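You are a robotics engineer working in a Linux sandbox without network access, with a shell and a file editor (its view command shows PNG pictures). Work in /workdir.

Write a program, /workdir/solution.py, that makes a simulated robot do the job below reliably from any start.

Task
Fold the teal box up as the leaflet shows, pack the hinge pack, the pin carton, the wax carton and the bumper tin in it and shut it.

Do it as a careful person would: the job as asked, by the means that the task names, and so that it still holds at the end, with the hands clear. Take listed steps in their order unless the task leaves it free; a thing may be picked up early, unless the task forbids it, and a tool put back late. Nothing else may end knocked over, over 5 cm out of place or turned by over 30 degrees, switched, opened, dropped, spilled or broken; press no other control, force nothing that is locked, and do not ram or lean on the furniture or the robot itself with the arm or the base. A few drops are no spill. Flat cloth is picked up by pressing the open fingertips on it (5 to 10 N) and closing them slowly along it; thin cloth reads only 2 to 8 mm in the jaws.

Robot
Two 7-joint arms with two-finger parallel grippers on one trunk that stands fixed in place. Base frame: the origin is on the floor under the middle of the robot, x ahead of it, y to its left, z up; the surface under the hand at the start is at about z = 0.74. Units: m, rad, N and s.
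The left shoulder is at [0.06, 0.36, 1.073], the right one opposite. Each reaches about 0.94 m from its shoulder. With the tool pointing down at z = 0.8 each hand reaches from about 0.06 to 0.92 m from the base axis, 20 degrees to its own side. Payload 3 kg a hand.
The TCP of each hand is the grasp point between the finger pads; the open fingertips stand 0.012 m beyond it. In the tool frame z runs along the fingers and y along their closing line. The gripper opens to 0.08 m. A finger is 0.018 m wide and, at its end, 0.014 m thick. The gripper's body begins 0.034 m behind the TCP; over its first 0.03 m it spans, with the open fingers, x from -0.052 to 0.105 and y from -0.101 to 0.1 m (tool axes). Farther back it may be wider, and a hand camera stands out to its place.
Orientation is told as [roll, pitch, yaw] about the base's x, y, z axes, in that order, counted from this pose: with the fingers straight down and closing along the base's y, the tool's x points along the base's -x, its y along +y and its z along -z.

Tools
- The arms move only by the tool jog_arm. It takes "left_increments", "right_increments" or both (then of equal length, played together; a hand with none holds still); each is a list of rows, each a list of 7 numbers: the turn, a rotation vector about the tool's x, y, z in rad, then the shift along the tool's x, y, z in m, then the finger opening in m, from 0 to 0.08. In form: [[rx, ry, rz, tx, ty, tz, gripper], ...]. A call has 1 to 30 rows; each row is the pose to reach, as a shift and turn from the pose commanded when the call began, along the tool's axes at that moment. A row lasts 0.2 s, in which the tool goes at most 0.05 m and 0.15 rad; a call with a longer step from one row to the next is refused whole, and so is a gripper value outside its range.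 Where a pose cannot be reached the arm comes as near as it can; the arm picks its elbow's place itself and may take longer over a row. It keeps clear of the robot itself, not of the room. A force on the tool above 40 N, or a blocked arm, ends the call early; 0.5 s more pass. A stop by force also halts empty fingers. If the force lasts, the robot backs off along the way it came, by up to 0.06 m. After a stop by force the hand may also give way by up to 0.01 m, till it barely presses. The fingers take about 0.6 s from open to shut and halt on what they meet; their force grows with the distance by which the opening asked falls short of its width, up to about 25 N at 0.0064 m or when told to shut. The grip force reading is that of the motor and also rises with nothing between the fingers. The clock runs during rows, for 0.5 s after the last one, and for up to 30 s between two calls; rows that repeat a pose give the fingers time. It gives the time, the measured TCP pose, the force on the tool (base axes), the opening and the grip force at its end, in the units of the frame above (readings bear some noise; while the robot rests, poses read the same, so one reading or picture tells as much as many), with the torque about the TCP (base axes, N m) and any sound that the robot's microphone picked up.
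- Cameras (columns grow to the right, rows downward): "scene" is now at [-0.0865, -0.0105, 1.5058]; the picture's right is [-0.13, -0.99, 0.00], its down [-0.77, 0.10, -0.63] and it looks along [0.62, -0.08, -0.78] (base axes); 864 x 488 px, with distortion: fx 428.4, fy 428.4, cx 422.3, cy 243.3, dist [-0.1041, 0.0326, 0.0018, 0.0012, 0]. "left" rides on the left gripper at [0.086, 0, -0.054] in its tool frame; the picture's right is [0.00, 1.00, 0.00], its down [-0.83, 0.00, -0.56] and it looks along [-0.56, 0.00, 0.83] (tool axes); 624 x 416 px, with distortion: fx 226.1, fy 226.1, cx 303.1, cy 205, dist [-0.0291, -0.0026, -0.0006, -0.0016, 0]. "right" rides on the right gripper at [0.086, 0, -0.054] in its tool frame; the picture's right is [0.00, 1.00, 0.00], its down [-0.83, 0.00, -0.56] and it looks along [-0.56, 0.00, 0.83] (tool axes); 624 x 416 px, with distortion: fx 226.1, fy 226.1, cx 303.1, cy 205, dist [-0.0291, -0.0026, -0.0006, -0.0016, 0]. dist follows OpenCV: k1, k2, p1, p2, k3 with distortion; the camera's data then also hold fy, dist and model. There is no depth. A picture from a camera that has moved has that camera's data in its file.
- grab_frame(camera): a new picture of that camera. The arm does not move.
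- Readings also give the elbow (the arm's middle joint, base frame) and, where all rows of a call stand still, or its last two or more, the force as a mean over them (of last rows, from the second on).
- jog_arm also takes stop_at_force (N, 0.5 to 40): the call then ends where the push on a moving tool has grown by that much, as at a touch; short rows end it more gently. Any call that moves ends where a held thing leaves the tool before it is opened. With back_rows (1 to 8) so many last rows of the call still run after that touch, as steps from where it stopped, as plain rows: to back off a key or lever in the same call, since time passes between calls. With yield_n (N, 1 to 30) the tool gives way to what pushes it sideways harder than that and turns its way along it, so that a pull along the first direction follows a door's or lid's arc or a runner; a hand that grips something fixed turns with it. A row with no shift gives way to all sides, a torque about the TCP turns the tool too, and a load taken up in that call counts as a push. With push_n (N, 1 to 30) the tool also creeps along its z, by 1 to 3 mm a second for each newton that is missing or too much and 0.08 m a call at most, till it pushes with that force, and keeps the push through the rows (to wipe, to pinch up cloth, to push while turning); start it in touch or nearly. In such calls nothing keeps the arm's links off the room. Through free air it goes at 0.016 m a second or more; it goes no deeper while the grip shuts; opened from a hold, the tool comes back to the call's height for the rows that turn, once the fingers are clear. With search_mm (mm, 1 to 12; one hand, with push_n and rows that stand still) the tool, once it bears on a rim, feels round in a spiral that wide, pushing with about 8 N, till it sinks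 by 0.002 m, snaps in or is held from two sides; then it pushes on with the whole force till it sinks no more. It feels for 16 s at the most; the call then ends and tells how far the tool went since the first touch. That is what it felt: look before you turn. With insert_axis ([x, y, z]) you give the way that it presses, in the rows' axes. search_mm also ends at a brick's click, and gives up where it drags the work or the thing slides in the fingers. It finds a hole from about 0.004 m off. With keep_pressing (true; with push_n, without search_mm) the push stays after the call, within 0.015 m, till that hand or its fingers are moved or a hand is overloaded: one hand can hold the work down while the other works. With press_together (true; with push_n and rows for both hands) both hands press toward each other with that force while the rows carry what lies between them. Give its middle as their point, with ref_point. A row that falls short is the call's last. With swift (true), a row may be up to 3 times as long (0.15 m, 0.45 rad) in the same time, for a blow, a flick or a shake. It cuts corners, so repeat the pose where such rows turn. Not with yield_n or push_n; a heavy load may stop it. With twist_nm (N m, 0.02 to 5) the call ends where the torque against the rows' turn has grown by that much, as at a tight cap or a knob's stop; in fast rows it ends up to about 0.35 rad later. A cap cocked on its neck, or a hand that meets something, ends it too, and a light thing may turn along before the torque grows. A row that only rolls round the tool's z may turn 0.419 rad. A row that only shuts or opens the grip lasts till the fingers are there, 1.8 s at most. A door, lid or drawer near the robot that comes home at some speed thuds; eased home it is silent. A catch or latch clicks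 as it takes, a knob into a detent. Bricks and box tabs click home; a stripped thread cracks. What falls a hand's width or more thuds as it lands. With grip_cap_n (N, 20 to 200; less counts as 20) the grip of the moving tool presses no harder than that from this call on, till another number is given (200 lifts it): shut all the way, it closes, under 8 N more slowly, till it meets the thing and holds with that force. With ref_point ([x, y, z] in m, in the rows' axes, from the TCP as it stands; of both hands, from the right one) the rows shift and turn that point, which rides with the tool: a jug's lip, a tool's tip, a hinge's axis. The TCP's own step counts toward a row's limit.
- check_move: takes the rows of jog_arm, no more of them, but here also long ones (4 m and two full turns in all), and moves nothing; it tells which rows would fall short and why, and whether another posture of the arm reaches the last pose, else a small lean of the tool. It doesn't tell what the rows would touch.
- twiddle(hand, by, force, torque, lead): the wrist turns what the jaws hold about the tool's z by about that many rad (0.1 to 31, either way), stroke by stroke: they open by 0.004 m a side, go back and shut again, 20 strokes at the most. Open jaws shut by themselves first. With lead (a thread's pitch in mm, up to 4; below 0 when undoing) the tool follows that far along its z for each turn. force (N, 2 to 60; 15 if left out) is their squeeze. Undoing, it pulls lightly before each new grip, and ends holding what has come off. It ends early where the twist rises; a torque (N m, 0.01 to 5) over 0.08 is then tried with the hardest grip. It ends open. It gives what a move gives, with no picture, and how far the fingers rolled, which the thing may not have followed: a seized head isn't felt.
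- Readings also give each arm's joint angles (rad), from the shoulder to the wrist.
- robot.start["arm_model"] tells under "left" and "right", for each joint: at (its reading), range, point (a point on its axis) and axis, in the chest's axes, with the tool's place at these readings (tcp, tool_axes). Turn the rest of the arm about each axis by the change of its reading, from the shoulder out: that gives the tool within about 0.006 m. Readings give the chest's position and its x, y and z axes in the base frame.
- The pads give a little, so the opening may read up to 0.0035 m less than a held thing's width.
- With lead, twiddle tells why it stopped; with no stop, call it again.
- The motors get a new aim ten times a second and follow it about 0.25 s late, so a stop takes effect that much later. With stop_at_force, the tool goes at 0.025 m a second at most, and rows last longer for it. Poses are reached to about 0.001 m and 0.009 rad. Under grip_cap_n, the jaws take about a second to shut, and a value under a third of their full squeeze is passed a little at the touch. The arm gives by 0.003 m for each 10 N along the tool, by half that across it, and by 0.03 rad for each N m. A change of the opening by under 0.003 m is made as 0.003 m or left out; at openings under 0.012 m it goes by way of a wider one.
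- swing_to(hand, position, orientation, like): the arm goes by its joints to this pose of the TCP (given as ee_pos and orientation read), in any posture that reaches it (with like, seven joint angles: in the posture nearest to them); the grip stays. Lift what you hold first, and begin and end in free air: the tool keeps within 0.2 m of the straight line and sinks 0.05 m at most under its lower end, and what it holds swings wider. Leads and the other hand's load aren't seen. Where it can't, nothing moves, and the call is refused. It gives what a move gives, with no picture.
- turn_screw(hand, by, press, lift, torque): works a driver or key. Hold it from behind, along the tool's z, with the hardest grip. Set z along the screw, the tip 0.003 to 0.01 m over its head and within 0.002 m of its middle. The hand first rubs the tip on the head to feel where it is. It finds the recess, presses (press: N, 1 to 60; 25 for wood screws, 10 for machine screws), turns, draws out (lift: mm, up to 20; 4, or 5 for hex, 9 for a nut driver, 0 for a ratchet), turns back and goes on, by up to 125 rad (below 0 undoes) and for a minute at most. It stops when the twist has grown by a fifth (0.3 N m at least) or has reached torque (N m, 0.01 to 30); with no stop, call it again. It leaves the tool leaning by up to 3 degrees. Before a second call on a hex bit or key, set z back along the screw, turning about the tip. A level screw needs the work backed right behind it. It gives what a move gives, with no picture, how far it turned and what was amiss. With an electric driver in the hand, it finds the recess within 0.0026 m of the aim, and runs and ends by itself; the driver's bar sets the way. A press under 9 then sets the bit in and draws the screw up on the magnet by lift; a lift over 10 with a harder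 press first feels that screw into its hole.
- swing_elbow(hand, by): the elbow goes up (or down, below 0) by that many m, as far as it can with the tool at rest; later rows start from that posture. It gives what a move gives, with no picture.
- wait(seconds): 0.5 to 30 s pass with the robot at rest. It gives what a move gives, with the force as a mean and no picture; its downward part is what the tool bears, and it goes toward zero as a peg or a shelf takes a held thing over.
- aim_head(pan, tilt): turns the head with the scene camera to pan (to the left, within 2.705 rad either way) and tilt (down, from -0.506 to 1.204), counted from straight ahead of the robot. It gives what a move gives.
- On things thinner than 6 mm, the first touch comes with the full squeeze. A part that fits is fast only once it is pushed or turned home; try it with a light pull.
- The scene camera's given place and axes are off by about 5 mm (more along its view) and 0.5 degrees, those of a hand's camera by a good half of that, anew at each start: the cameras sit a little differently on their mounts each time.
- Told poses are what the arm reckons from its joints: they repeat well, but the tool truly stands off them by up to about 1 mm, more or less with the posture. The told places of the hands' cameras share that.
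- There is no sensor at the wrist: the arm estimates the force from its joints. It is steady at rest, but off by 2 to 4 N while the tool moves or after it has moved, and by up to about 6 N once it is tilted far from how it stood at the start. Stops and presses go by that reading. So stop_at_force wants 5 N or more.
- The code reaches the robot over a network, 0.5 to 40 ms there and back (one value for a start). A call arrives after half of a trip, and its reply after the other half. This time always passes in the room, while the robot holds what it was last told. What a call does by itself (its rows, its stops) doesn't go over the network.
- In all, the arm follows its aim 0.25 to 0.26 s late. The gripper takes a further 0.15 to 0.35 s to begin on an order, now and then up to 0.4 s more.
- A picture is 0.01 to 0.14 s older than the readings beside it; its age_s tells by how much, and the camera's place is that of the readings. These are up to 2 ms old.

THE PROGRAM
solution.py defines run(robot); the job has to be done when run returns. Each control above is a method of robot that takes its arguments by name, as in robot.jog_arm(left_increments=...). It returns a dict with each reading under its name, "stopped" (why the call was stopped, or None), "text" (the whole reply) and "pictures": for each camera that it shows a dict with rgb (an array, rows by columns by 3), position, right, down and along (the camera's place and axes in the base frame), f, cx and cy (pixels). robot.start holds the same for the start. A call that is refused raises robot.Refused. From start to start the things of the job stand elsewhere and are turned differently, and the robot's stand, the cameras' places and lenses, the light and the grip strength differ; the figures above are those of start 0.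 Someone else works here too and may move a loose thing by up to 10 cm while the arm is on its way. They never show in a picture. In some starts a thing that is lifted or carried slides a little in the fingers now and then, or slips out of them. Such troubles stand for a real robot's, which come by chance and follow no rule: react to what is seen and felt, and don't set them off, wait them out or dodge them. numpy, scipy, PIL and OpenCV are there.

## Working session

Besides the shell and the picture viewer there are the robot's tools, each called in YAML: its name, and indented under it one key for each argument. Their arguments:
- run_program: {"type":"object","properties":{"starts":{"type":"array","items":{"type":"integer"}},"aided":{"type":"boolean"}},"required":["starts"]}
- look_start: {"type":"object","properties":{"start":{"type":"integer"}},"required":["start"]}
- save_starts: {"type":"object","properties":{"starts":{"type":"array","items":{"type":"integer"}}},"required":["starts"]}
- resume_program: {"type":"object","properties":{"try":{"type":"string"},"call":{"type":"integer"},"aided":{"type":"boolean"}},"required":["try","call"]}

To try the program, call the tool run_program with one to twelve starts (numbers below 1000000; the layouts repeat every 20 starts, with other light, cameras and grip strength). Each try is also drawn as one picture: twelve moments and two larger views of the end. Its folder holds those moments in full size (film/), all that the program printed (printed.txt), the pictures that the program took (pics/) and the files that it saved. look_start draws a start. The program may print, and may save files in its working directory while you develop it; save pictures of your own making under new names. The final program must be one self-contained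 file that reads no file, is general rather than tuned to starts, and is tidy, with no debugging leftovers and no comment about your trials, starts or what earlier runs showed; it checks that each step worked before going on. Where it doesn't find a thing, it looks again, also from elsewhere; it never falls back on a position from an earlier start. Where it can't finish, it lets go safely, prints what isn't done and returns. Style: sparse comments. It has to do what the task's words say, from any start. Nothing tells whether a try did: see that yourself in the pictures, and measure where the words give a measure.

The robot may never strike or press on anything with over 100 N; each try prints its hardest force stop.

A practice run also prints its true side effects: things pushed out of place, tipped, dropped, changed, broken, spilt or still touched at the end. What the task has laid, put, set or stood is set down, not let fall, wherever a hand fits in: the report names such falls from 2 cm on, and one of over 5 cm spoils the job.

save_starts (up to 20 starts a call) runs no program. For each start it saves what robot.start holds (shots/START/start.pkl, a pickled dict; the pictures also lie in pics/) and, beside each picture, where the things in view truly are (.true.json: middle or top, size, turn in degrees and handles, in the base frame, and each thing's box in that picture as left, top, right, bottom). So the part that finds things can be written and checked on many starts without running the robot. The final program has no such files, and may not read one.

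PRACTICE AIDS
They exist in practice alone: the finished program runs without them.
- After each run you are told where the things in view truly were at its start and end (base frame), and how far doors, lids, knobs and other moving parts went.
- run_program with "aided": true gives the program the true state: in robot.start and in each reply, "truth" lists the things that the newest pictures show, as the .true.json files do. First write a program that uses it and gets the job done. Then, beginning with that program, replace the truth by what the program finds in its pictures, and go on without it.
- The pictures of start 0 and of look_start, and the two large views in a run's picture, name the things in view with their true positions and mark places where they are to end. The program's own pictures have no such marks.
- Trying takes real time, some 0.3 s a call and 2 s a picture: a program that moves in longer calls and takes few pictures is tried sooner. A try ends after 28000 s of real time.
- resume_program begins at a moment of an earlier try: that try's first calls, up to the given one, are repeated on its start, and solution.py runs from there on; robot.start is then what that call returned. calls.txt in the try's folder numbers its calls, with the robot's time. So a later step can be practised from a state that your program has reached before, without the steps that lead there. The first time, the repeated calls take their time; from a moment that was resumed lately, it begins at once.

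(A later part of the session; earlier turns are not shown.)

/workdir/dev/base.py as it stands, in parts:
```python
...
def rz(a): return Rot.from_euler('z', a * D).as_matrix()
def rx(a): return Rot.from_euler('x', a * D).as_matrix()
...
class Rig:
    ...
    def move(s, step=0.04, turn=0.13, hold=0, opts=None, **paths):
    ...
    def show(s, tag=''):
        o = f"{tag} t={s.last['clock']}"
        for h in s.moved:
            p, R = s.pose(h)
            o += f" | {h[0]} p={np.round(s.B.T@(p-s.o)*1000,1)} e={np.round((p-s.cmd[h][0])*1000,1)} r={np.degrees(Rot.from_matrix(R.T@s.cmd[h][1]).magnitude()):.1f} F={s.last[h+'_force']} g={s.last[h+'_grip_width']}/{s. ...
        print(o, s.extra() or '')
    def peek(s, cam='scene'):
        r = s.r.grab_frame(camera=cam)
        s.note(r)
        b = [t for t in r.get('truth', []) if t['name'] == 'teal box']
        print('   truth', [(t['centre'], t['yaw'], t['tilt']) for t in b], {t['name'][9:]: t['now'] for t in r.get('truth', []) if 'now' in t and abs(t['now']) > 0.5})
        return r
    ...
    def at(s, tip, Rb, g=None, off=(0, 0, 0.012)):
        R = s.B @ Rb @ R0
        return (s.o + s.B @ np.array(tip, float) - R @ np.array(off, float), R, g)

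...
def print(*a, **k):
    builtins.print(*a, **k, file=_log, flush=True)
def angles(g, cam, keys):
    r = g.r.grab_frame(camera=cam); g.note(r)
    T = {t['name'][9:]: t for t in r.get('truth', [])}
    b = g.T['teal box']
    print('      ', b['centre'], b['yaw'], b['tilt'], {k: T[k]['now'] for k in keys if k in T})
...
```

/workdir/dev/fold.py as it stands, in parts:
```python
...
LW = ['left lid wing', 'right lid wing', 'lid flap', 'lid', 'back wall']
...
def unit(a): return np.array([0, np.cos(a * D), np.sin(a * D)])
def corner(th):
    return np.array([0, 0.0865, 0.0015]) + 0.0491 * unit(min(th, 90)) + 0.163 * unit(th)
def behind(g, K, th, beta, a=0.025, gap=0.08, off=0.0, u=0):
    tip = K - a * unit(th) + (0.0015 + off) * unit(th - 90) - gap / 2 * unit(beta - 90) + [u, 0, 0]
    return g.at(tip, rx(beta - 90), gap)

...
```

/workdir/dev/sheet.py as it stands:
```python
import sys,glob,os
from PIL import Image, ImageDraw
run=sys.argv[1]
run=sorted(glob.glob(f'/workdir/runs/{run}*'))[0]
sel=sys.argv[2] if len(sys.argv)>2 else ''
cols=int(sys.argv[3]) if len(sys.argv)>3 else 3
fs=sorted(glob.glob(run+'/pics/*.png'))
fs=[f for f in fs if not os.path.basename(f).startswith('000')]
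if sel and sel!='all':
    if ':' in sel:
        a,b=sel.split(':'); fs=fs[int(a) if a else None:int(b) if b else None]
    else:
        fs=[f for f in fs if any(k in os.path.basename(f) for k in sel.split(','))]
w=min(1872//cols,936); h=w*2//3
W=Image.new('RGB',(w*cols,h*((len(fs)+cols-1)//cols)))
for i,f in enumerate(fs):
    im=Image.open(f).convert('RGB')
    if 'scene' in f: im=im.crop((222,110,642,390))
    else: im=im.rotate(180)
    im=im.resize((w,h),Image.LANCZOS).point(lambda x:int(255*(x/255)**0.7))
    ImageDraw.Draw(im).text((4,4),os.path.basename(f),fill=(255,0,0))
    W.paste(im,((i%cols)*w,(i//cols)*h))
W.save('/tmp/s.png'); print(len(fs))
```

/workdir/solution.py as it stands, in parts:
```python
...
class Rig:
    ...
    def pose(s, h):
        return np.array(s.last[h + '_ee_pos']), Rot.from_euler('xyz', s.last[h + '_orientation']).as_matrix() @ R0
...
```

resume_program:
  try: "042_start19"
  call: 294
  aided: true

```text
start 19: the program ran to its end; ended at 501 s after 22 calls; force stops 0; side effects: spares roll is still touched; spares lid is still touched; picture: runs/043_start19/film.png
truly, at the start (base frame, m): teal box middle [0.463, -0.129, 0.741], turned 2.0 degrees; hinge pack middle [0.762, -0.076, 0.75], turned -93.0 degrees; teal box inside top [0.463, -0.127, 0.743], turned 2.0 degrees; pin carton middle [0.67, 0.16, 0.75], turned -141.0 degrees; wax carton middle [0.761, 0.145, 0.749], turned -106.0 degrees; bumper tin middle [0.653, -0.069, 0.75], turned -151.0 degrees; leaflet middle [0.504, 0.347, 0.873], turned 2.0 degrees; teal box right lid wing middle [0.565, 0.096, 0.741], turned to 0.0 degrees (shut 90.0, open 0.0); teal box right front ear middle [0.588, -0.236, 0.741], turned to -0.0 degrees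 (shut 90.0, open 0.0); teal box lid flap middle [0.451, 0.19, 0.741], turned to 0.0 degrees (shut 90.0, open 0.0); teal box lid middle [0.455, 0.089, 0.741], turned to 0.0 degrees (shut 90.0, open 0.0); teal box inner wall middle [0.47, -0.295, 0.741], turned to -0.0 degrees (shut 90.0, open 0.0); teal box wall top middle [0.469, -0.268, 0.741], turned to -0.0 degrees (shut 90.0, open 0.0); teal box right back ear middle [0.58, -0.013, 0.741], turned to 0.0 degrees (shut 90.0, open 0.0); teal box front wall middle [0.467, -0.24, 0.741], turned to -0.0 degrees (shut 90.0, open 0.0); teal box right side middle [0.584, -0.124, 0.741], turned to 0.0 degrees (shut 90.0, open 0.0)
truly, at the end (base frame, m): teal box middle [0.477, -0.204, 0.747], turned 0.0 degrees; hinge pack middle [0.762, -0.076, 0.75], turned -93.0 degrees; pin carton middle [0.67, 0.16, 0.75], turned -141.0 degrees; wax carton middle [0.761, 0.145, 0.749], turned -106.0 degrees; bumper tin middle [0.653, -0.069, 0.75], turned -151.0 degrees; teal box lid flap middle [0.477, -0.221, 0.928], turned to 96.3 degrees (shut 90.0, open 0.0); teal box wall top middle [0.478, -0.291, 0.791], turned to 86.1 degrees (shut 90.0, open 0.0); teal box front wall middle [0.478, -0.292, 0.766], turned to 89.4 degrees (shut 90.0, open 0.0); teal box inner wall middle [0.478, -0.285, 0.767], turned to 93.0 degrees (shut 90.0, open 0.0); teal box left front ear middle [0.41, -0.289, 0.767], turned to 89.6 degrees (shut 90.0, open 0.0); teal box lid middle [0.477, -0.163, 0.871], turned to 27.0 degrees (shut 90.0, open 0.0); teal box right lid wing middle [0.569, -0.181, 0.864], turned to 91.3 degrees (shut 90.0, open 0.0); teal box left lid wing middle [0.384, -0.181, 0.864], turned to 85.5 degrees (shut 90.0, open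 0.0); teal box right side middle [0.574, -0.206, 0.771], turned to 89.1 degrees (shut 90.0, open 0.0); teal box left side middle [0.38, -0.206, 0.771], turned to 89.1 degrees (shut 90.0, open 0.0); teal box back wall middle [0.477, -0.119, 0.776], turned to 90.5 degrees (shut 90.0, open 0.0)
truly, parts that move: teal box right lid wing turns from 90 (shut) to 0 (open) degrees: 0 at the start, 0 to 91.4 on the way, 91.3 at the end; teal box right front ear turns from 90 (shut) to 0 (open) degrees: -0 at the start, -0 to 90 on the way, 89.6 at the end; teal box lid flap turns from 90 (shut) to 0 (open) degrees: 0 at the start, 0 to 96.5 on the way, 96.3 at the end; teal box lid turns from 90 (shut) to 0 (open) degrees: 0 at the start, 0 to 27.1 on the way, 27 at the end; teal box inner wall turns from 90 (shut) to 0 (open) degrees: -0 at the start, -0 to 95.6 on the way, 93 at the end; teal box wall top turns from 90 (shut) to 0 (open) degrees: -0 at the start, -0 to 88.4 on the way, 86.1 at the end; teal box right back ear turns from 90 (shut) to 0 (open) degrees: 0 at the start, 0 to 89.4 on the way, 84.4 at the end; teal box front wall turns from 90 (shut) to 0 (open) degrees: -0 at the start, -0 to 90.5 on the way, 89.4 at the end
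```

```bash
cd /workdir; cat runs/043*/log.txt; tail -3 runs/043*/calls.txt
```

```text
hold t=487.5 | r p=[  0.6 -99.5  42.8] e=[0.6 0.4 2.3] r=0.6 F=[0.1, 1.0, 13.6] g=0.0369/5.6 
behind t=491.9 | l p=[  1.2 239.3 150.7] e=[ 1.2  0.4 -1.3] r=0.3 F=[1.2, -0.2, 0.3] g=0.08/0.0 
       [0.477, -0.204, 0.742] 0.0 0 {'left lid wing': 85.5, 'right lid wing': 91.3, 'lid flap': 96.3, 'lid': 5.9}
50 t=493.2 | l p=[  1.5 200.5 187.6] e=[ 1.5  0.3 -0.4] r=0.3 F=[-0.4, 0.3, -1.8] g=0.08/0.0 
       [0.477, -0.204, 0.742] 0.0 0 {'left lid wing': 85.5, 'right lid wing': 91.3, 'lid flap': 96.3, 'lid': 7.3}
60 t=494.4 | l p=[  1.2 169.7 205.7] e=[ 1.2  0.8 -0.4] r=0.3 F=[0.1, -0.6, -1.0] g=0.08/0.0 
       [0.477, -0.204, 0.742] 0.0 1 {'left lid wing': 85.5, 'right lid wing': 91.3, 'lid flap': 96.3, 'lid': 9.1}
70 t=495.6 | l p=[  1.3 135.4 218.3] e=[ 1.3  0.6 -0.5] r=0.3 F=[1.1, 1.6, -1.0] g=0.08/0.1 
       [0.477, -0.204, 0.743] 0.0 1 {'left lid wing': 85.5, 'right lid wing': 91.3, 'lid flap': 96.3, 'lid': 10.7}
80 t=496.8 | l p=[  1.9 100.1 224.4] e=[ 1.9  1.2 -1.2] r=0.4 F=[-0.1, -0.3, -1.6] g=0.08/0.1 
       [0.477, -0.204, 0.743] 0.0 1 {'left lid wing': 85.5, 'right lid wing': 91.3, 'lid flap': 96.3, 'lid': 12.5}
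90 t=498.0 | l p=[  1.5  63.2 225.9] e=[ 1.5  1.1 -0.5] r=0.4 F=[0.8, 0.5, -1.4] g=0.08/0.1 
       [0.477, -0.204, 0.744] 0.0 2 {'left lid wing': 85.5, 'right lid wing': 91.3, 'lid flap': 96.3, 'lid': 14.3}
100 t=499.1 | l p=[  1.4  35.2 221.6] e=[ 1.4  0.7 -0.5] r=0.3 F=[-0.2, -0.2, -1.2] g=0.08/0.1 
       [0.477, -0.204, 0.745] 0.0 2 {'left lid wing': 85.5, 'right lid wing': 91.3, 'lid flap': 96.3, 'lid': 15.6}
110 t=500.1 | l p=[  1.4   9.2 212.7] e=[ 1.4  1.4 -0.6] r=0.4 F=[0.2, 0.8, 0.3] g=0.08/0.0 
       [0.477, -0.204, 0.745] 0.0 2 {'left lid wing': 85.5, 'right lid wing': 91.3, 'lid flap': 96.3, 'lid': 17.3}
120 t=501.1 | l p=[  1.8 -16.6 198.8] e=[ 1.8  0.6 -1.3] r=0.3 F=[0.6, 0.9, 0.6] g=0.08/0.0 
       [0.477, -0.204, 0.747] 0.0 3 {'left lid wing': 85.5, 'right lid wing': 91.3, 'lid flap': 96.3, 'lid': 27.1}
   truth [([0.477, -0.204, 0.747], 0.0, 3)] {'lid flap': 96.3, 'wall top': 86.1, 'front wall': 89.4, 'inner wall': 93.0, 'left front ear': 89.6, 'lid': 27.0, 'left lid wing': 85.5, 'right side': 89.1, 'left side': 89.1, 'back wall': 90.5}
314 501.1 s jog_arm
315 501.1 s grab_frame
316 501.2 s grab_frame
```

```bash
cd /workdir; cat >> dev/fold.py <<'E'

def vee(g, th, phi, a=0.02, c=0.02, u=0):
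    K = corner(th)
    b = K - a * unit(th) + 0.0015 * unit(th - 90); f = K + c * unit(th + phi) + 0.0015 * unit(th + phi - 90)
    e = b - f
    return g.at((b + f) / 2 + [u, 0, 0], rx(np.degrees(np.arctan2(e[2], e[1]))), np.linalg.norm(e))
E
cat dev/base.py dev/fold.py > solution.py; cat >> solution.py <<'E'

def run(robot):
    g = Rig(robot); g.moved = ['right']; g.grip['left'] = 0.08; g.grip['right'] = 0.035
    g.B = rz(0); g.o = np.array([0.478, -0.204, 0.74]); at = g.at
    g.T['teal box'] = dict(centre=[0.476, -0.204, 0.741], yaw=0, tilt=0)
    g.move(left=[behind(g, corner(120), 120, 80, 0.02, gap=x) for x in np.arange(0.076, 0.035, -0.005)] + [vee(g, 120, 108)], hold=1); g.show('vee'); angles(g, 'left', LW)
    def Hd(z, v=-0.080): return at((0, v, z), rx(55), 0.035, off=(0, 0.0175, 0.012))
    g.move(right=[Hd(0.06, -0.09), Hd(0.09, -0.25)]); angles(g, 'right', LW)
    for th in (128, 136, 144, 152, 160, 166, 171):
        if not g.move(left=[vee(g, th, np.interp(th, [120, 160], [108, 102]))], step=0.008): break
        g.show(str(th)); angles(g, 'right', LW)
    g.peek()
E
```

```text
(no output)
```

resume_program:
  try: "043_start19"
  call: 316
  aided: true

```text
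start 19: the program ran to its end; ended at 511 s after 10 calls; force stops 0; side effects: spares lid is still touched; spares flap is still touched; picture: runs/044_start19/film.png
truly, at the start (base frame, m): teal box middle [0.463, -0.129, 0.741], turned 2.0 degrees; hinge pack middle [0.762, -0.076, 0.75], turned -93.0 degrees; teal box inside top [0.463, -0.127, 0.743], turned 2.0 degrees; pin carton middle [0.67, 0.16, 0.75], turned -141.0 degrees; wax carton middle [0.761, 0.145, 0.749], turned -106.0 degrees; bumper tin middle [0.653, -0.069, 0.75], turned -151.0 degrees; leaflet middle [0.504, 0.347, 0.873], turned 2.0 degrees; teal box right lid wing middle [0.565, 0.096, 0.741], turned to 0.0 degrees (shut 90.0, open 0.0); teal box right front ear middle [0.588, -0.236, 0.741], turned to -0.0 degrees (shut 90.0, open 0.0); teal box lid flap middle [0.451, 0.19, 0.741], turned to 0.0 degrees (shut 90.0, open 0.0); teal box lid middle [0.455, 0.089, 0.741], turned to 0.0 degrees (shut 90.0, open 0.0); teal box inner wall middle [0.47, -0.295, 0.741], turned to -0.0 degrees (shut 90.0, open 0.0); teal box wall top middle [0.469, -0.268, 0.741], turned to -0.0 degrees (shut 90.0, open 0.0); teal box right back ear middle [0.58, -0.013, 0.741], turned to 0.0 degrees (shut 90.0, open 0.0); teal box front wall middle [0.467, -0.24, 0.741], turned to -0.0 degrees (shut 90.0, open 0.0); teal box right side middle [0.584, -0.124, 0.741], turned to 0.0 degrees (shut 90.0, open 0.0)
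truly, at the end (base frame, m): teal box middle [0.477, -0.209, 0.741], turned 0.0 degrees; hinge pack middle [0.762, -0.076, 0.75], turned -93.0 degrees; pin carton middle [0.67, 0.16, 0.75], turned -141.0 degrees; wax carton middle [0.761, 0.145, 0.749], turned -106.0 degrees; bumper tin middle [0.653, -0.069, 0.75], turned -151.0 degrees; teal box lid flap middle [0.477, -0.243, 0.887], turned to 119.4 degrees (shut 90.0, open 0.0); teal box lid middle [0.477, -0.181, 0.849], turned to 44.2 degrees (shut 90.0, open 0.0); teal box right lid wing middle [0.569, -0.196, 0.837], turned to 91.3 degrees (shut 90.0, open 0.0); teal box left lid wing middle [0.384, -0.196, 0.838], turned to 85.5 degrees (shut 90.0, open 0.0); teal box wall top middle [0.477, -0.293, 0.791], turned to 86.4 degrees (shut 90.0, open 0.0); teal box inner wall middle [0.477, -0.289, 0.767], turned to 92.7 degrees (shut 90.0, open 0.0); teal box front wall middle [0.477, -0.296, 0.766], turned to 89.4 degrees (shut 90.0, open 0.0); teal box left front ear middle [0.41, -0.293, 0.766], turned to 89.6 degrees (shut 90.0, open 0.0); teal box right side middle [0.574, -0.209, 0.766], turned to 89.1 degrees (shut 90.0, open 0.0); teal box left side middle [0.38, -0.209, 0.766], turned to 89.1 degrees (shut 90.0, open 0.0); teal box back wall middle [0.477, -0.123, 0.766], turned to 90.5 degrees (shut 90.0, open 0.0)
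truly, parts that move: teal box right lid wing turns from 90 (shut) to 0 (open) degrees: 0 at the start, 0 to 91.3 on the way, 91.3 at the end; teal box right front ear turns from 90 (shut) to 0 (open) degrees: -0 at the start, -0 to 89.6 on the way, 89.6 at the end; teal box lid flap turns from 90 (shut) to 0 (open) degrees: 0 at the start, 0 to 120.6 on the way, 119.4 at the end; teal box lid turns from 90 (shut) to 0 (open) degrees: 0 at the start, 0 to 44.2 on the way, 44.2 at the end; teal box inner wall turns from 90 (shut) to 0 (open) degrees: -0 at the start, -0 to 95.6 on the way, 92.7 at the end; teal box wall top turns from 90 (shut) to 0 (open) degrees: -0 at the start, -0 to 86.4 on the way, 86.4 at the end; teal box right back ear turns from 90 (shut) to 0 (open) degrees: 0 at the start, 0 to 90 on the way, 90 at the end; teal box front wall turns from 90 (shut) to 0 (open) degrees: -0 at the start, -0 to 89.6 on the way, 89.4 at the end
```

```bash
cd /workdir; cat runs/044*/log.txt; tail -3 runs/044*/calls.txt; python3 dev/sheet.py 044 right 3
```

```text
vee t=504.2 | l p=[ -0.2   5.1 189.1] e=[-0.2  0.4  0.6] r=0.2 F=[-0.1, 0.2, 0.2] g=0.0252/0.6 
       [0.477, -0.206, 0.742] 0.0 1 {'left lid wing': 85.5, 'lid flap': 118.4, 'lid': 28.1, 'back wall': 90.5}
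       [0.477, -0.21, 0.741] 0.0 0 {'left lid wing': 85.5, 'right lid wing': 91.3, 'lid flap': 118.1, 'lid': 27.3, 'back wall': 90.5}
128 t=507.9 | l p=[ -0.1 -13.9 176.3] e=[-0.1 -0.1  0.4] r=0.1 F=[-0.6, 1.4, 1.7] g=0.0252/0.5 
       [0.478, -0.21, 0.741] 0.0 0 {'left lid wing': 85.5, 'right lid wing': 91.3, 'lid flap': 120.5, 'lid': 35.6, 'back wall': 90.5}
136 t=510.1 | l p=[  0.2 -30.6 161.3] e=[ 0.2 -0.3  0.5] r=0.3 F=[0.5, 1.2, 2.8] g=0.0254/1.4 
       [0.477, -0.209, 0.741] 0.0 0 {'left lid wing': 85.5, 'right lid wing': 91.3, 'lid flap': 119.5, 'lid': 44.2, 'back wall': 90.5}
SHORT left [0.     0.014  0.0177] 0.12681873093942114 ['left hand out of reach, approached as far as the arm can: row 1 (row 1: the arm would meet the other arm; short by 0.007 m and 0.035 rad)']
   truth [([0.477, -0.209, 0.741], 0.0, 0)] {'lid flap': 119.4, 'lid': 44.2, 'right lid wing': 91.3, 'left lid wing': 85.5, 'wall top': 86.4, 'inner wall': 92.7, 'front wall': 89.4, 'left front ear': 89.6, 'right side': 89.1, 'left side': 89.1, 'back wall': 90.5}
324 510.1 s grab_frame
325 510.9 s jog_arm
326 510.9 s grab_frame
3
```

View /tmp/s.png

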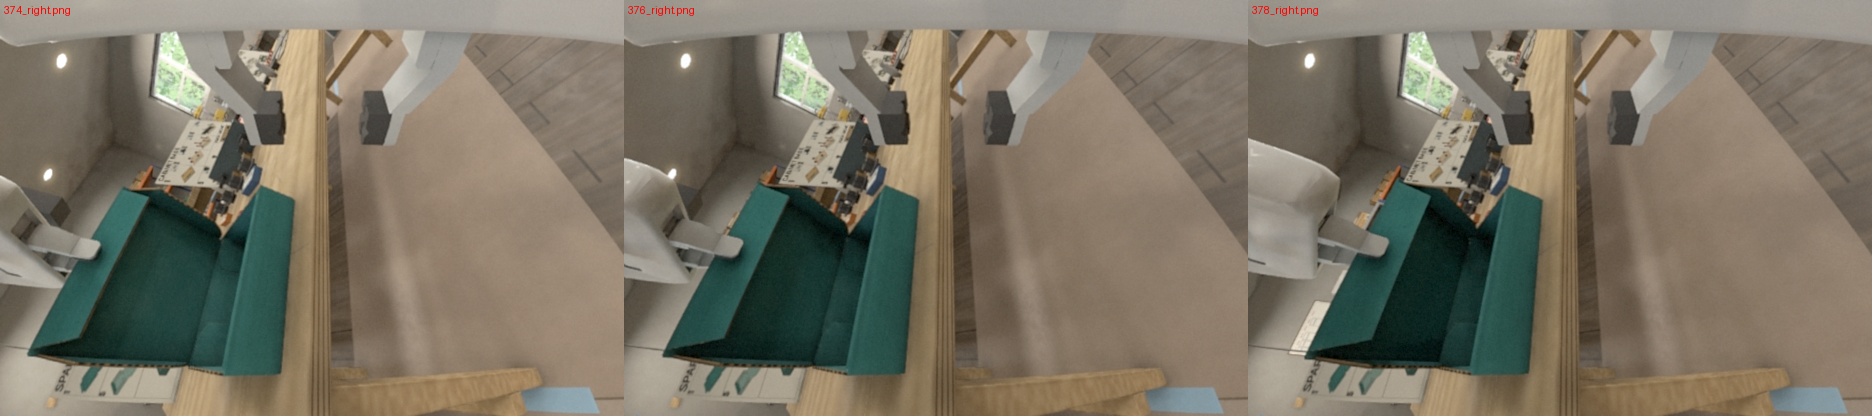

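```bash
cd /workdir; cat dev/base.py dev/fold.py > solution.py; cat >> solution.py <<'E'

def run(robot):
    g = Rig(robot); g.moved = ['right']; g.grip['left'] = 0.0252; g.grip['right'] = 0.035
    g.B = rz(0); g.o = np.array([0.478, -0.205, 0.74]); at = g.at
    g.T['teal box'] = dict(centre=[0.476, -0.204, 0.741], yaw=0, tilt=0)
    g.move(right=[at((0, -0.42, 0.12), rx(70))]); angles(g, 'right', LW)
    for th in (144, 152, 160, 166, 171):
        if not g.move(left=[vee(g, th, np.interp(th, [120, 160], [108, 102]))], step=0.008): break
        g.show(str(th)); angles(g, 'right', LW)
    g.peek()
    g.move(left=[behind(g, corner(171), 171, 110, 0.02, gap=x) for x in np.arange(0.03, 0.051, 0.005)], hold=1); g.show('unvee'); angles(g, 'right', LW)
    for th in (175, 178, 180, 182):
        g.move(left=[behind(g, corner(th), th, 110, 0.02, gap=0.05)], step=0.003); g.show(str(th)); angles(g, 'right', LW)
    g.r.wait(seconds=8)
    g.move(left=[behind(g, corner(170), 170, 110, 0.02, gap=0.05)], step=0.004); g.show('off'); angles(g, 'right', LW)
    g.move(left=[at((0, 0.05, 0.3), I)]); g.peek()
    g.r.wait(seconds=10); g.peek()
E
```

```text
(no output)
```

resume_program:
  try: "044_start19"
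  call: 324
  aided: true

```text
start 19: the program ran to its end; ended at 540 s after 21 calls; force stops 0; side effects: none; picture: runs/045_start19/film.png
truly, at the start (base frame, m): teal box middle [0.463, -0.129, 0.741], turned 2.0 degrees; hinge pack middle [0.762, -0.076, 0.75], turned -93.0 degrees; teal box inside top [0.463, -0.127, 0.743], turned 2.0 degrees; pin carton middle [0.67, 0.16, 0.75], turned -141.0 degrees; wax carton middle [0.761, 0.145, 0.749], turned -106.0 degrees; bumper tin middle [0.653, -0.069, 0.75], turned -151.0 degrees; leaflet middle [0.504, 0.347, 0.873], turned 2.0 degrees; teal box right lid wing middle [0.565, 0.096, 0.741], turned to 0.0 degrees (shut 90.0, open 0.0); teal box right front ear middle [0.588, -0.236, 0.741], turned to -0.0 degrees (shut 90.0, open 0.0); teal box lid flap middle [0.451, 0.19, 0.741], turned to 0.0 degrees (shut 90.0, open 0.0); teal box lid middle [0.455, 0.089, 0.741], turned to 0.0 degrees (shut 90.0, open 0.0); teal box inner wall middle [0.47, -0.295, 0.741], turned to -0.0 degrees (shut 90.0, open 0.0); teal box wall top middle [0.469, -0.268, 0.741], turned to -0.0 degrees (shut 90.0, open 0.0); teal box right back ear middle [0.58, -0.013, 0.741], turned to 0.0 degrees (shut 90.0, open 0.0); teal box front wall middle [0.467, -0.24, 0.741], turned to -0.0 degrees (shut 90.0, open 0.0); teal box right side middle [0.584, -0.124, 0.741], turned to 0.0 degrees (shut 90.0, open 0.0)
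truly, at the end (base frame, m): teal box middle [0.476, -0.35, 0.741], turned -1.0 degrees; hinge pack middle [0.762, -0.076, 0.75], turned -93.0 degrees; teal box inside top [0.476, -0.348, 0.743], turned -1.0 degrees; pin carton middle [0.67, 0.16, 0.75], turned -141.0 degrees; wax carton middle [0.761, 0.145, 0.749], turned -106.0 degrees; bumper tin middle [0.653, -0.069, 0.75], turned -151.0 degrees; teal box wall top middle [0.474, -0.434, 0.791], turned to 86.4 degrees (shut 90.0, open 0.0); teal box lid flap middle [0.479, -0.189, 0.933], turned to 97.1 degrees (shut 90.0, open 0.0); teal box front wall middle [0.474, -0.437, 0.766], turned to 89.4 degrees (shut 90.0, open 0.0); teal box inner wall middle [0.474, -0.43, 0.767], turned to 92.7 degrees (shut 90.0, open 0.0); teal box left front ear middle [0.407, -0.432, 0.766], turned to 89.6 degrees (shut 90.0, open 0.0); teal box lid middle [0.479, -0.199, 0.853], turned to 22.8 degrees (shut 90.0, open 0.0); teal box left lid wing middle [0.385, -0.214, 0.863], turned to 85.5 degrees (shut 90.0, open 0.0); teal box right lid wing middle [0.57, -0.218, 0.863], turned to 91.3 degrees (shut 90.0, open 0.0); teal box right side middle [0.573, -0.352, 0.766], turned to 89.1 degrees (shut 90.0, open 0.0); teal box left side middle [0.379, -0.348, 0.766], turned to 89.1 degrees (shut 90.0, open 0.0)
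truly, parts that move: teal box right lid wing turns from 90 (shut) to 0 (open) degrees: 0 at the start, 0 to 91.3 on the way, 91.3 at the end; teal box right front ear turns from 90 (shut) to 0 (open) degrees: -0 at the start, -0 to -0 on the way, -0 at the end; teal box lid flap turns from 90 (shut) to 0 (open) degrees: 0 at the start, 0 to 120.6 on the way, 97.1 at the end; teal box lid turns from 90 (shut) to 0 (open) degrees: 0 at the start, 0 to 44.5 on the way, 22.8 at the end; teal box inner wall turns from 90 (shut) to 0 (open) degrees: -0 at the start, -0 to 93 on the way, 92.7 at the end; teal box wall top turns from 90 (shut) to 0 (open) degrees: -0 at the start, -0 to 86.4 on the way, 86.4 at the end; teal box right back ear turns from 90 (shut) to 0 (open) degrees: 0 at the start, 0 to 90 on the way, 90 at the end; teal box front wall turns from 90 (shut) to 0 (open) degrees: -0 at the start, -0 to 89.4 on the way, 89.4 at the end
```

```bash
cd /workdir; cat runs/045*/log.txt; tail -3 runs/045*/calls.txt; python3 dev/sheet.py 045 right 4
```

```text
SHORT right [ 0.0001  0.0996 -0.0252] 0.16375685006033522 ['right hand out of reach, approached as far as the arm can: row 3 (row 3: the arm would meet the other arm; short by 0.036 m and 0.052 rad)']
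       [0.477, -0.21, 0.741] 0.0 0 {'left lid wing': 85.5, 'right lid wing': 91.3, 'lid flap': 118.5, 'lid': 44.2, 'back wall': 90.5}
SHORT left [-0.0002  0.0145  0.0179] 0.12778392011752876 ['left hand out of reach, approached as far as the arm can: row 1 (row 1: the arm would meet the other arm; short by 0.008 m and 0.035 rad)']
   truth [([0.477, -0.21, 0.741], 0.0, 0)] {'lid flap': 118.5, 'lid': 44.2, 'right lid wing': 91.3, 'left lid wing': 85.5, 'wall top': 86.4, 'inner wall': 92.7, 'front wall': 89.4, 'left front ear': 89.6, 'right side': 89.1, 'left side': 89.1, 'back wall': 90.5}
SHORT left [0.0002 0.0525 0.084 ] 0.19409303203230563 ['left hand out of reach, approached as far as the arm can: row 1 (row 1: the arm would meet the other arm; short by 0.031 m and 0.07 rad)']
unvee t=513.4 | l p=[  0.2 -29.6 161.2] e=[0. 0. 0.] r=0.0 F=[-0.2, 0.5, 0.1] g=0.0304/0.1 ['left hand out of reach, approached as far as the arm can: row 1 (row 1: the arm would meet the other arm; short by 0.031 m and 0.07 rad)']
       [0.477, -0.209, 0.741] 0.0 0 {'left lid wing': 85.5, 'right lid wing': 91.3, 'lid flap': 112.2, 'lid': 43.5, 'back wall': 90.4}
SHORT left [0.0001 0.036  0.0637] 0.12743232512176472 ['left hand out of reach, approached as far as the arm can: row 7 (row 7: the arm would meet the other arm; short by 0.006 m and 0.017 rad)']
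175 t=516.1 | l p=[  0.1 -37.2 148.8] e=[0. 0. 0.] r=0.0 F=[-0.3, -0.8, 2.6] g=0.0504/2.0 ['left hand out of reach, approached as far as the arm can: row 7 (row 7: the arm would meet the other arm; short by 0.006 m and 0.017 rad)']
       [0.477, -0.214, 0.741] 0.0 0 {'left lid wing': 85.5, 'right lid wing': 91.3, 'lid flap': 103.7, 'lid': 44.4, 'back wall': 90.3}
SHORT left [0.0001 0.0414 0.0783] 0.14680631968171562 ['left hand out of reach, approached as far as the arm can: row 2 (row 2: the arm would meet the other arm; short by 0.006 m and 0.017 rad)']
178 t=517.1 | l p=[  0.1 -37.1 148.6] e=[0. 0. 0.] r=0.0 F=[-0.2, -0.6, 2.5] g=0.0504/1.4 ['left hand out of reach, approached as far as the arm can: row 2 (row 2: the arm would meet the other arm; short by 0.006 m and 0.017 rad)']
       [0.477, -0.214, 0.741] 0.0 0 {'left lid wing': 85.5, 'right lid wing': 91.3, 'lid flap': 103.9, 'lid': 44.4, 'back wall': 90.3}
SHORT left [0.0001 0.0403 0.0804] 0.1423833482959527 ['left hand out of reach, approached as far as the arm can: row 1 (row 1: the arm would meet the other arm; short by 0.003 m and 0.0 rad)']
180 t=517.9 | l p=[  0.1 -37.1 148.6] e=[0. 0. 0.] r=0.0 F=[-0.2, -0.6, 2.4] g=0.0504/0.8 ['left hand out of reach, approached as far as the arm can: row 1 (row 1: the arm would meet the other arm; short by 0.003 m and 0.0 rad)']
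       [0.477, -0.214, 0.741] 0.0 0 {'left lid wing': 85.5, 'right lid wing': 91.3, 'lid flap': 103.9, 'lid': 44.4, 'back wall': 90.3}
SHORT left [0.0001 0.0381 0.0801] 0.13468695109076612 ['left hand out of reach, approached as far as the arm can: row 2 (row 2: the arm would meet the other arm; short by 0.006 m and 0.017 rad)']
182 t=518.9 | l p=[  0.1 -37.1 148.6] e=[0. 0. 0.] r=0.0 F=[-0.2, -0.5, 2.5] g=0.0504/1.7 ['left hand out of reach, approached as far as the arm can: row 2 (row 2: the arm would meet the other arm; short by 0.006 m and 0.017 rad)']
       [0.477, -0.214, 0.741] 0.0 0 {'left lid wing': 85.5, 'right lid wing': 91.3, 'lid flap': 103.9, 'lid': 44.4, 'back wall': 90.3}
SHORT left [0.0001 0.0446 0.069 ] 0.1661139063452782 ['left hand out of reach, approached as far as the arm can: row 1 (row 1: the arm would meet the other arm; short by 0.004 m and 0.0 rad)']
off t=528.2 | l p=[  0.1 -37.1 148.6] e=[0. 0. 0.] r=0.0 F=[-0.4, -0.5, 2.2] g=0.0504/1.4 ['left hand out of reach, approached as far as the arm can: row 1 (row 1: the arm would meet the other arm; short by 0.004 m and 0.0 rad)']
       [0.477, -0.214, 0.741] 0.0 0 {'left lid wing': 85.5, 'right lid wing': 91.3, 'lid flap': 103.9, 'lid': 44.5, 'back wall': 90.3}
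   truth [([0.476, -0.35, 0.741], -1.0, 0)] {'wall top': 86.4, 'lid flap': 97.1, 'front wall': 89.4, 'inner wall': 92.7, 'left front ear': 89.6, 'lid': 22.8, 'left lid wing': 85.5, 'right side': 89.1, 'right lid wing': 91.3, 'left side': 89.1}
   truth [([0.476, -0.35, 0.741], -1.0, 0)] {'wall top': 86.4, 'lid flap': 97.1, 'front wall': 89.4, 'inner wall': 92.7, 'left front ear': 89.6, 'lid': 22.8, 'left lid wing': 85.5, 'right lid wing': 91.3, 'right side': 89.1, 'left side': 89.1}
343 529.8 s grab_frame
344 540.4 s wait
345 540.4 s grab_frame
8
```

View /tmp/s.png

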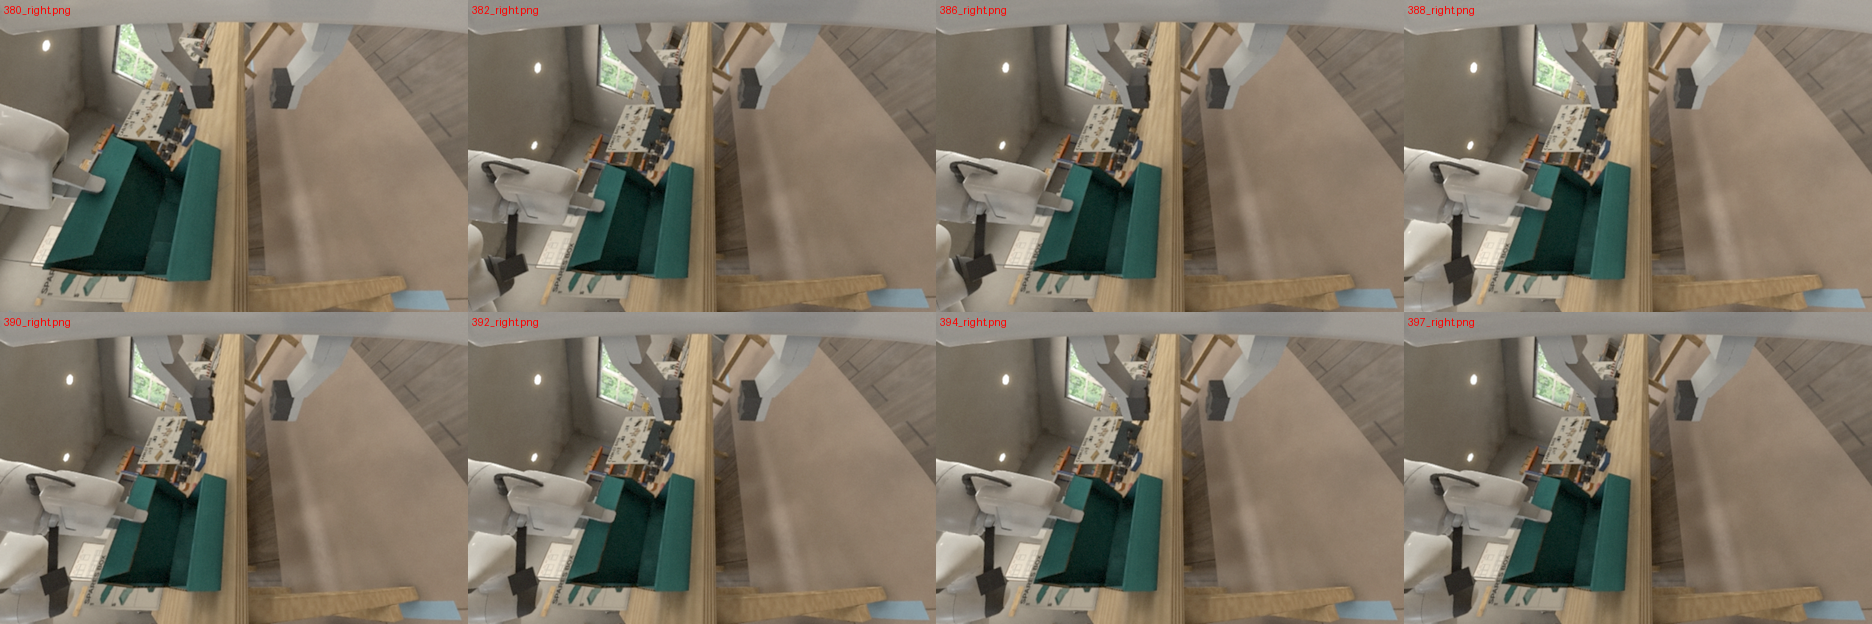

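```bash
cd /workdir; cat dev/base.py dev/fold.py > solution.py; cat >> solution.py <<'E'

def run(robot):
    g = Rig(robot); g.moved = ['right']; g.grip['left'] = 0.0252; g.grip['right'] = 0.035
    g.B = rz(0); g.o = np.array([0.478, -0.205, 0.74]); at = g.at
    g.T['teal box'] = dict(centre=[0.476, -0.204, 0.741], yaw=0, tilt=0)
    print(g.last['right_elbow'], g.last['left_elbow'])
    g.move(right=[at((-0.05, -0.45, 0.15), rx(10))]); angles(g, 'left', LW)
    print(g.last['right_elbow'], g.last['left_elbow'])
    for th in (128, 136, 144, 152, 160, 166, 171):
        if not g.move(left=[vee(g, th, np.interp(th, [120, 160], [108, 102]))], step=0.008): return
        g.show(str(th)); angles(g, 'left', LW)
    g.peek()
    g.move(left=[behind(g, corner(171), 171, 120, 0.02, gap=x) for x in np.arange(0.03, 0.051, 0.005)], hold=1); g.show('unvee'); angles(g, 'left', LW)
    for th in (175, 178, 180, 182):
        if not g.move(left=[behind(g, corner(th), th, 100, 0.02, gap=0.05)], step=0.003): return
        g.show(str(th)); angles(g, 'left', LW)
    g.r.wait(seconds=8)
    g.move(left=[behind(g, corner(170), 170, 100, 0.02, gap=0.05)], step=0.004); g.show('off'); angles(g, 'left', LW)
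    g.r.wait(seconds=10); g.peek()
E
```

```text
(no output)
```

resume_program:
  try: "044_start19"
  call: 320
  aided: true

```text
start 19: the program ran to its end; ended at 513 s after 5 calls; force stops 0; side effects: spares lid is still touched; spares flap is still touched; picture: runs/046_start19/film.png
truly, at the start (base frame, m): teal box middle [0.463, -0.129, 0.741], turned 2.0 degrees; hinge pack middle [0.762, -0.076, 0.75], turned -93.0 degrees; teal box inside top [0.463, -0.127, 0.743], turned 2.0 degrees; pin carton middle [0.67, 0.16, 0.75], turned -141.0 degrees; wax carton middle [0.761, 0.145, 0.749], turned -106.0 degrees; bumper tin middle [0.653, -0.069, 0.75], turned -151.0 degrees; leaflet middle [0.504, 0.347, 0.873], turned 2.0 degrees; teal box right lid wing middle [0.565, 0.096, 0.741], turned to 0.0 degrees (shut 90.0, open 0.0); teal box right front ear middle [0.588, -0.236, 0.741], turned to -0.0 degrees (shut 90.0, open 0.0); teal box lid flap middle [0.451, 0.19, 0.741], turned to 0.0 degrees (shut 90.0, open 0.0); teal box lid middle [0.455, 0.089, 0.741], turned to 0.0 degrees (shut 90.0, open 0.0); teal box inner wall middle [0.47, -0.295, 0.741], turned to -0.0 degrees (shut 90.0, open 0.0); teal box wall top middle [0.469, -0.268, 0.741], turned to -0.0 degrees (shut 90.0, open 0.0); teal box right back ear middle [0.58, -0.013, 0.741], turned to 0.0 degrees (shut 90.0, open 0.0); teal box front wall middle [0.467, -0.24, 0.741], turned to -0.0 degrees (shut 90.0, open 0.0); teal box right side middle [0.584, -0.124, 0.741], turned to 0.0 degrees (shut 90.0, open 0.0)
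truly, at the end (base frame, m): teal box middle [0.478, -0.21, 0.741], turned 0.0 degrees; hinge pack middle [0.762, -0.076, 0.75], turned -93.0 degrees; pin carton middle [0.67, 0.16, 0.75], turned -141.0 degrees; wax carton middle [0.761, 0.145, 0.749], turned -106.0 degrees; bumper tin middle [0.653, -0.069, 0.75], turned -151.0 degrees; teal box lid flap middle [0.478, -0.24, 0.891], turned to 119.6 degrees (shut 90.0, open 0.0); teal box lid middle [0.478, -0.179, 0.851], turned to 42.0 degrees (shut 90.0, open 0.0); teal box right lid wing middle [0.569, -0.195, 0.84], turned to 91.3 degrees (shut 90.0, open 0.0); teal box left lid wing middle [0.384, -0.195, 0.84], turned to 85.5 degrees (shut 90.0, open 0.0); teal box wall top middle [0.478, -0.293, 0.791], turned to 86.4 degrees (shut 90.0, open 0.0); teal box inner wall middle [0.478, -0.289, 0.767], turned to 92.7 degrees (shut 90.0, open 0.0); teal box front wall middle [0.478, -0.296, 0.766], turned to 89.4 degrees (shut 90.0, open 0.0); teal box left front ear middle [0.41, -0.293, 0.766], turned to 89.6 degrees (shut 90.0, open 0.0); teal box right side middle [0.574, -0.209, 0.766], turned to 89.1 degrees (shut 90.0, open 0.0); teal box left side middle [0.381, -0.21, 0.766], turned to 89.1 degrees (shut 90.0, open 0.0); teal box back wall middle [0.477, -0.123, 0.766], turned to 90.5 degrees (shut 90.0, open 0.0)
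truly, parts that move: teal box right lid wing turns from 90 (shut) to 0 (open) degrees: 0 at the start, 0 to 91.3 on the way, 91.3 at the end; teal box right front ear turns from 90 (shut) to 0 (open) degrees: -0 at the start, -0 to -0 on the way, -0 at the end; teal box lid flap turns from 90 (shut) to 0 (open) degrees: 0 at the start, 0 to 120.3 on the way, 119.6 at the end; teal box lid turns from 90 (shut) to 0 (open) degrees: 0 at the start, 0 to 42.1 on the way, 42 at the end; teal box inner wall turns from 90 (shut) to 0 (open) degrees: -0 at the start, -0 to 93 on the way, 92.7 at the end; teal box wall top turns from 90 (shut) to 0 (open) degrees: -0 at the start, -0 to 86.4 on the way, 86.4 at the end; teal box right back ear turns from 90 (shut) to 0 (open) degrees: 0 at the start, 0 to 90 on the way, 90 at the end; teal box front wall turns from 90 (shut) to 0 (open) degrees: -0 at the start, -0 to 89.4 on the way, 89.4 at the end
```

```bash
cd /workdir; cat runs/046*/log.txt; tail -3 runs/046*/calls.txt
```

```text
[0.3309, -0.306, 1.2479] [0.254, 0.2078, 1.288]
       [0.477, -0.21, 0.741] 0.0 0 {'left lid wing': 85.5, 'right lid wing': 91.3, 'lid flap': 118.4, 'lid': 27.3, 'back wall': 90.5}
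[0.309, -0.2552, 1.2563] [0.2541, 0.208, 1.287]
128 t=510.5 | l p=[  0.4 -13.6 175.4] e=[ 0.4  0.2 -0.5] r=0.2 F=[-0.3, 1.3, 1.1] g=0.0252/0.9 
       [0.478, -0.21, 0.741] 0.0 0 {'left lid wing': 85.5, 'right lid wing': 91.3, 'lid flap': 120.2, 'lid': 36.3, 'back wall': 90.5}
SHORT left [0.0008 0.0051 0.0045] 0.04573429616373614 ['left hand out of reach, approached as far as the arm can: row 3 (row 3: the arm would meet the other arm; short by 0.007 m and 0.035 rad)']
323 510.5 s jog_arm
324 510.6 s grab_frame
325 512.5 s jog_arm
```

```bash
cd /workdir; python3 - <<'E'
s=open('solution.py').read()
s=s.replace("""    g.move(right=[at((-0.05, -0.45, 0.15), rx(10))]); angles(g, 'left', LW)
""","""    print(g.last['right_joint angles'])
    g.last = robot.swing_to(hand='right', position=[0.43, -0.62, 0.95], orientation=[0, 0, 0], like=[-0.6, 0.1, 0, 2.2, 0, 0.9, -0.6]); g.cmd['right'] = g.pose('right'); print(g.last['text'])
""")
open('solution.py','w').write(s)
E
```

```text
(no output)
```

resume_program:
  try: "044_start19"
  call: 320
  aided: true

```text
start 19: the program ran to its end; ended at 517 s after 8 calls; force stops 0; side effects: spares lid is still touched; spares flap is still touched; picture: runs/047_start19/film.png
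truly, at the start (base frame, m): teal box middle [0.463, -0.129, 0.741], turned 2.0 degrees; hinge pack middle [0.762, -0.076, 0.75], turned -93.0 degrees; teal box inside top [0.463, -0.127, 0.743], turned 2.0 degrees; pin carton middle [0.67, 0.16, 0.75], turned -141.0 degrees; wax carton middle [0.761, 0.145, 0.749], turned -106.0 degrees; bumper tin middle [0.653, -0.069, 0.75], turned -151.0 degrees; leaflet middle [0.504, 0.347, 0.873], turned 2.0 degrees; teal box right lid wing middle [0.565, 0.096, 0.741], turned to 0.0 degrees (shut 90.0, open 0.0); teal box right front ear middle [0.588, -0.236, 0.741], turned to -0.0 degrees (shut 90.0, open 0.0); teal box lid flap middle [0.451, 0.19, 0.741], turned to 0.0 degrees (shut 90.0, open 0.0); teal box lid middle [0.455, 0.089, 0.741], turned to 0.0 degrees (shut 90.0, open 0.0); teal box inner wall middle [0.47, -0.295, 0.741], turned to -0.0 degrees (shut 90.0, open 0.0); teal box wall top middle [0.469, -0.268, 0.741], turned to -0.0 degrees (shut 90.0, open 0.0); teal box right back ear middle [0.58, -0.013, 0.741], turned to 0.0 degrees (shut 90.0, open 0.0); teal box front wall middle [0.467, -0.24, 0.741], turned to -0.0 degrees (shut 90.0, open 0.0); teal box right side middle [0.584, -0.124, 0.741], turned to 0.0 degrees (shut 90.0, open 0.0)
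truly, at the end (base frame, m): teal box middle [0.478, -0.208, 0.741], turned 0.0 degrees; hinge pack middle [0.762, -0.076, 0.75], turned -93.0 degrees; teal box inside top [0.478, -0.207, 0.743], turned 0.0 degrees; pin carton middle [0.67, 0.16, 0.75], turned -141.0 degrees; wax carton middle [0.761, 0.145, 0.749], turned -106.0 degrees; bumper tin middle [0.653, -0.069, 0.75], turned -151.0 degrees; teal box lid flap middle [0.478, -0.262, 0.858], turned to 116.0 degrees (shut 90.0, open 0.0); teal box lid middle [0.478, -0.191, 0.834], turned to 57.0 degrees (shut 90.0, open 0.0); teal box wall top middle [0.478, -0.292, 0.791], turned to 86.4 degrees (shut 90.0, open 0.0); teal box inner wall middle [0.478, -0.288, 0.767], turned to 92.7 degrees (shut 90.0, open 0.0); teal box front wall middle [0.478, -0.295, 0.766], turned to 89.4 degrees (shut 90.0, open 0.0); teal box right lid wing middle [0.57, -0.204, 0.82], turned to 91.3 degrees (shut 90.0, open 0.0); teal box left lid wing middle [0.385, -0.204, 0.82], turned to 86.9 degrees (shut 90.0, open 0.0); teal box left front ear middle [0.411, -0.292, 0.766], turned to 89.6 degrees (shut 90.0, open 0.0); teal box left side middle [0.381, -0.208, 0.766], turned to 89.1 degrees (shut 90.0, open 0.0); teal box right side middle [0.575, -0.208, 0.766], turned to 89.1 degrees (shut 90.0, open 0.0)
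truly, parts that move: teal box right lid wing turns from 90 (shut) to 0 (open) degrees: 0 at the start, 0 to 91.3 on the way, 91.3 at the end; teal box right front ear turns from 90 (shut) to 0 (open) degrees: -0 at the start, -0 to -0 on the way, -0 at the end; teal box lid flap turns from 90 (shut) to 0 (open) degrees: 0 at the start, 0 to 120.5 on the way, 116 at the end; teal box lid turns from 90 (shut) to 0 (open) degrees: 0 at the start, 0 to 57 on the way, 57 at the end; teal box inner wall turns from 90 (shut) to 0 (open) degrees: -0 at the start, -0 to 93 on the way, 92.7 at the end; teal box wall top turns from 90 (shut) to 0 (open) degrees: -0 at the start, -0 to 86.4 on the way, 86.4 at the end; teal box right back ear turns from 90 (shut) to 0 (open) degrees: 0 at the start, 0 to 90 on the way, 90 at the end; teal box front wall turns from 90 (shut) to 0 (open) degrees: -0 at the start, -0 to 89.4 on the way, 89.4 at the end
```

```bash
cd /workdir; cat runs/047*/log.txt; tail -3 runs/047*/calls.txt
```

```text
[0.3309, -0.306, 1.2479] [0.254, 0.2078, 1.288]
[-2.683, -0.864, 2.079, 2.194, 1.299, 1.763, -1.419]
clock: 511.6
left_ee_pos: [0.4775, -0.1995, 0.9294]
left_orientation: [-0.105, 0.001, 0.0]
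left_force: [-0.9, 1.0, 1.7]
left_ft_torque: [0.02, -0.01, 0.24]
left_grip_width: 0.0252
left_finger_force: 0.8
left_joint angles: [0.511, 0.621, 0.48, 1.655, -0.274, 0.857, 1.075]
left_elbow: [0.2541, 0.208, 1.287]
right_ee_pos: [0.43, -0.62, 0.9501]
right_orientation: [0.003, -0.005, -0.003]
right_force: [0.7, -1.1, 1.3]
right_ft_torque: [0.13, 0.19, 0.01]
right_grip_width: 0.0354
right_finger_force: 0.0
right_joint angles: [-0.661, -0.096, 0.049, 2.531, 0.016, 0.705, -0.623]
right_elbow: [0.103, -0.3892, 1.3953]
chest position: [-0.0001, -0.0001, 1.0732]
chest axes: [[1.0, 0.0, 0.0], [0.0, 1.0, 0.0], [0.0, 0.0, 1.0]]
head pan, tilt: [-0.4, 0.901]
[0.103, -0.3892, 1.3953] [0.2541, 0.208, 1.287]
128 t=512.8 | l p=[  0.7 -13.4 175.9] e=[0.7 0.4 0. ] r=0.1 F=[-0.6, 0.9, 1.1] g=0.0252/1.1 
       [0.478, -0.21, 0.741] 0.0 0 {'left lid wing': 85.5, 'right lid wing': 91.3, 'lid flap': 120.4, 'lid': 35.9, 'back wall': 90.5}
136 t=514.0 | l p=[  0.1 -30.6 160.6] e=[ 0.1 -0.3 -0.2] r=0.2 F=[-1.4, 1.8, 0.9] g=0.0254/1.5 
       [0.478, -0.21, 0.741] 0.0 0 {'left lid wing': 85.5, 'right lid wing': 91.3, 'lid flap': 120.2, 'lid': 44.4, 'back wall': 90.5}
144 t=515.1 | l p=[  0.8 -44.1 143. ] e=[ 0.8  0.5 -0.6] r=0.3 F=[1.5, 0.9, 1.0] g=0.0254/1.0 
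       [0.478, -0.209, 0.741] 0.0 0 {'left lid wing': 86.8, 'right lid wing': 91.3, 'lid flap': 119.6, 'lid': 53.0, 'back wall': 90.5}
SHORT left [0.0004 0.0061 0.009 ] 0.0659280355774384 ['left hand out of reach, approached as far as the arm can: row 2 (row 2: the arm is stretched; short by 0.004 m and 0.017 rad)']
326 515.1 s jog_arm
327 515.2 s grab_frame
328 516.9 s jog_arm
```

```bash
cd /workdir; cat dev/base.py dev/fold.py > solution.py; cat >> solution.py <<'E'

def run(robot):
    g = Rig(robot); g.moved = ['right']; g.grip['left'] = 0.0252; g.grip['right'] = 0.035
    g.B = rz(0); g.o = np.array([0.478, -0.207, 0.74]); at = g.at
    g.T['teal box'] = dict(centre=[0.476, -0.204, 0.741], yaw=0, tilt=0)
    for th, a, c in ((148, 0.022, 0.016), (154, 0.024, 0.013), (160, 0.026, 0.01), (166, 0.026, 0.007), (171, 0.026, 0.004)):
        if not g.move(left=[vee(g, th, 105, a, c)], step=0.008): return
        g.show(str(th)); angles(g, 'left', LW)
    g.peek()
    g.move(left=[behind(g, corner(171), 171, 85, 0.026, gap=x) for x in np.arange(0.035, 0.056, 0.005)], hold=1); g.show('unvee'); angles(g, 'left', LW)
    for th in (175, 178, 180, 182):
        if not g.move(left=[behind(g, corner(th), th, 85, 0.026, gap=0.055)], step=0.003): return
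        g.show(str(th)); angles(g, 'left', LW)
    g.r.wait(seconds=8)
    g.move(left=[behind(g, corner(170), 170, 85, 0.026, gap=0.055)], step=0.004); g.show('off'); angles(g, 'left', LW)
    g.r.wait(seconds=10); g.peek()
E
```

```text
(no output)
```

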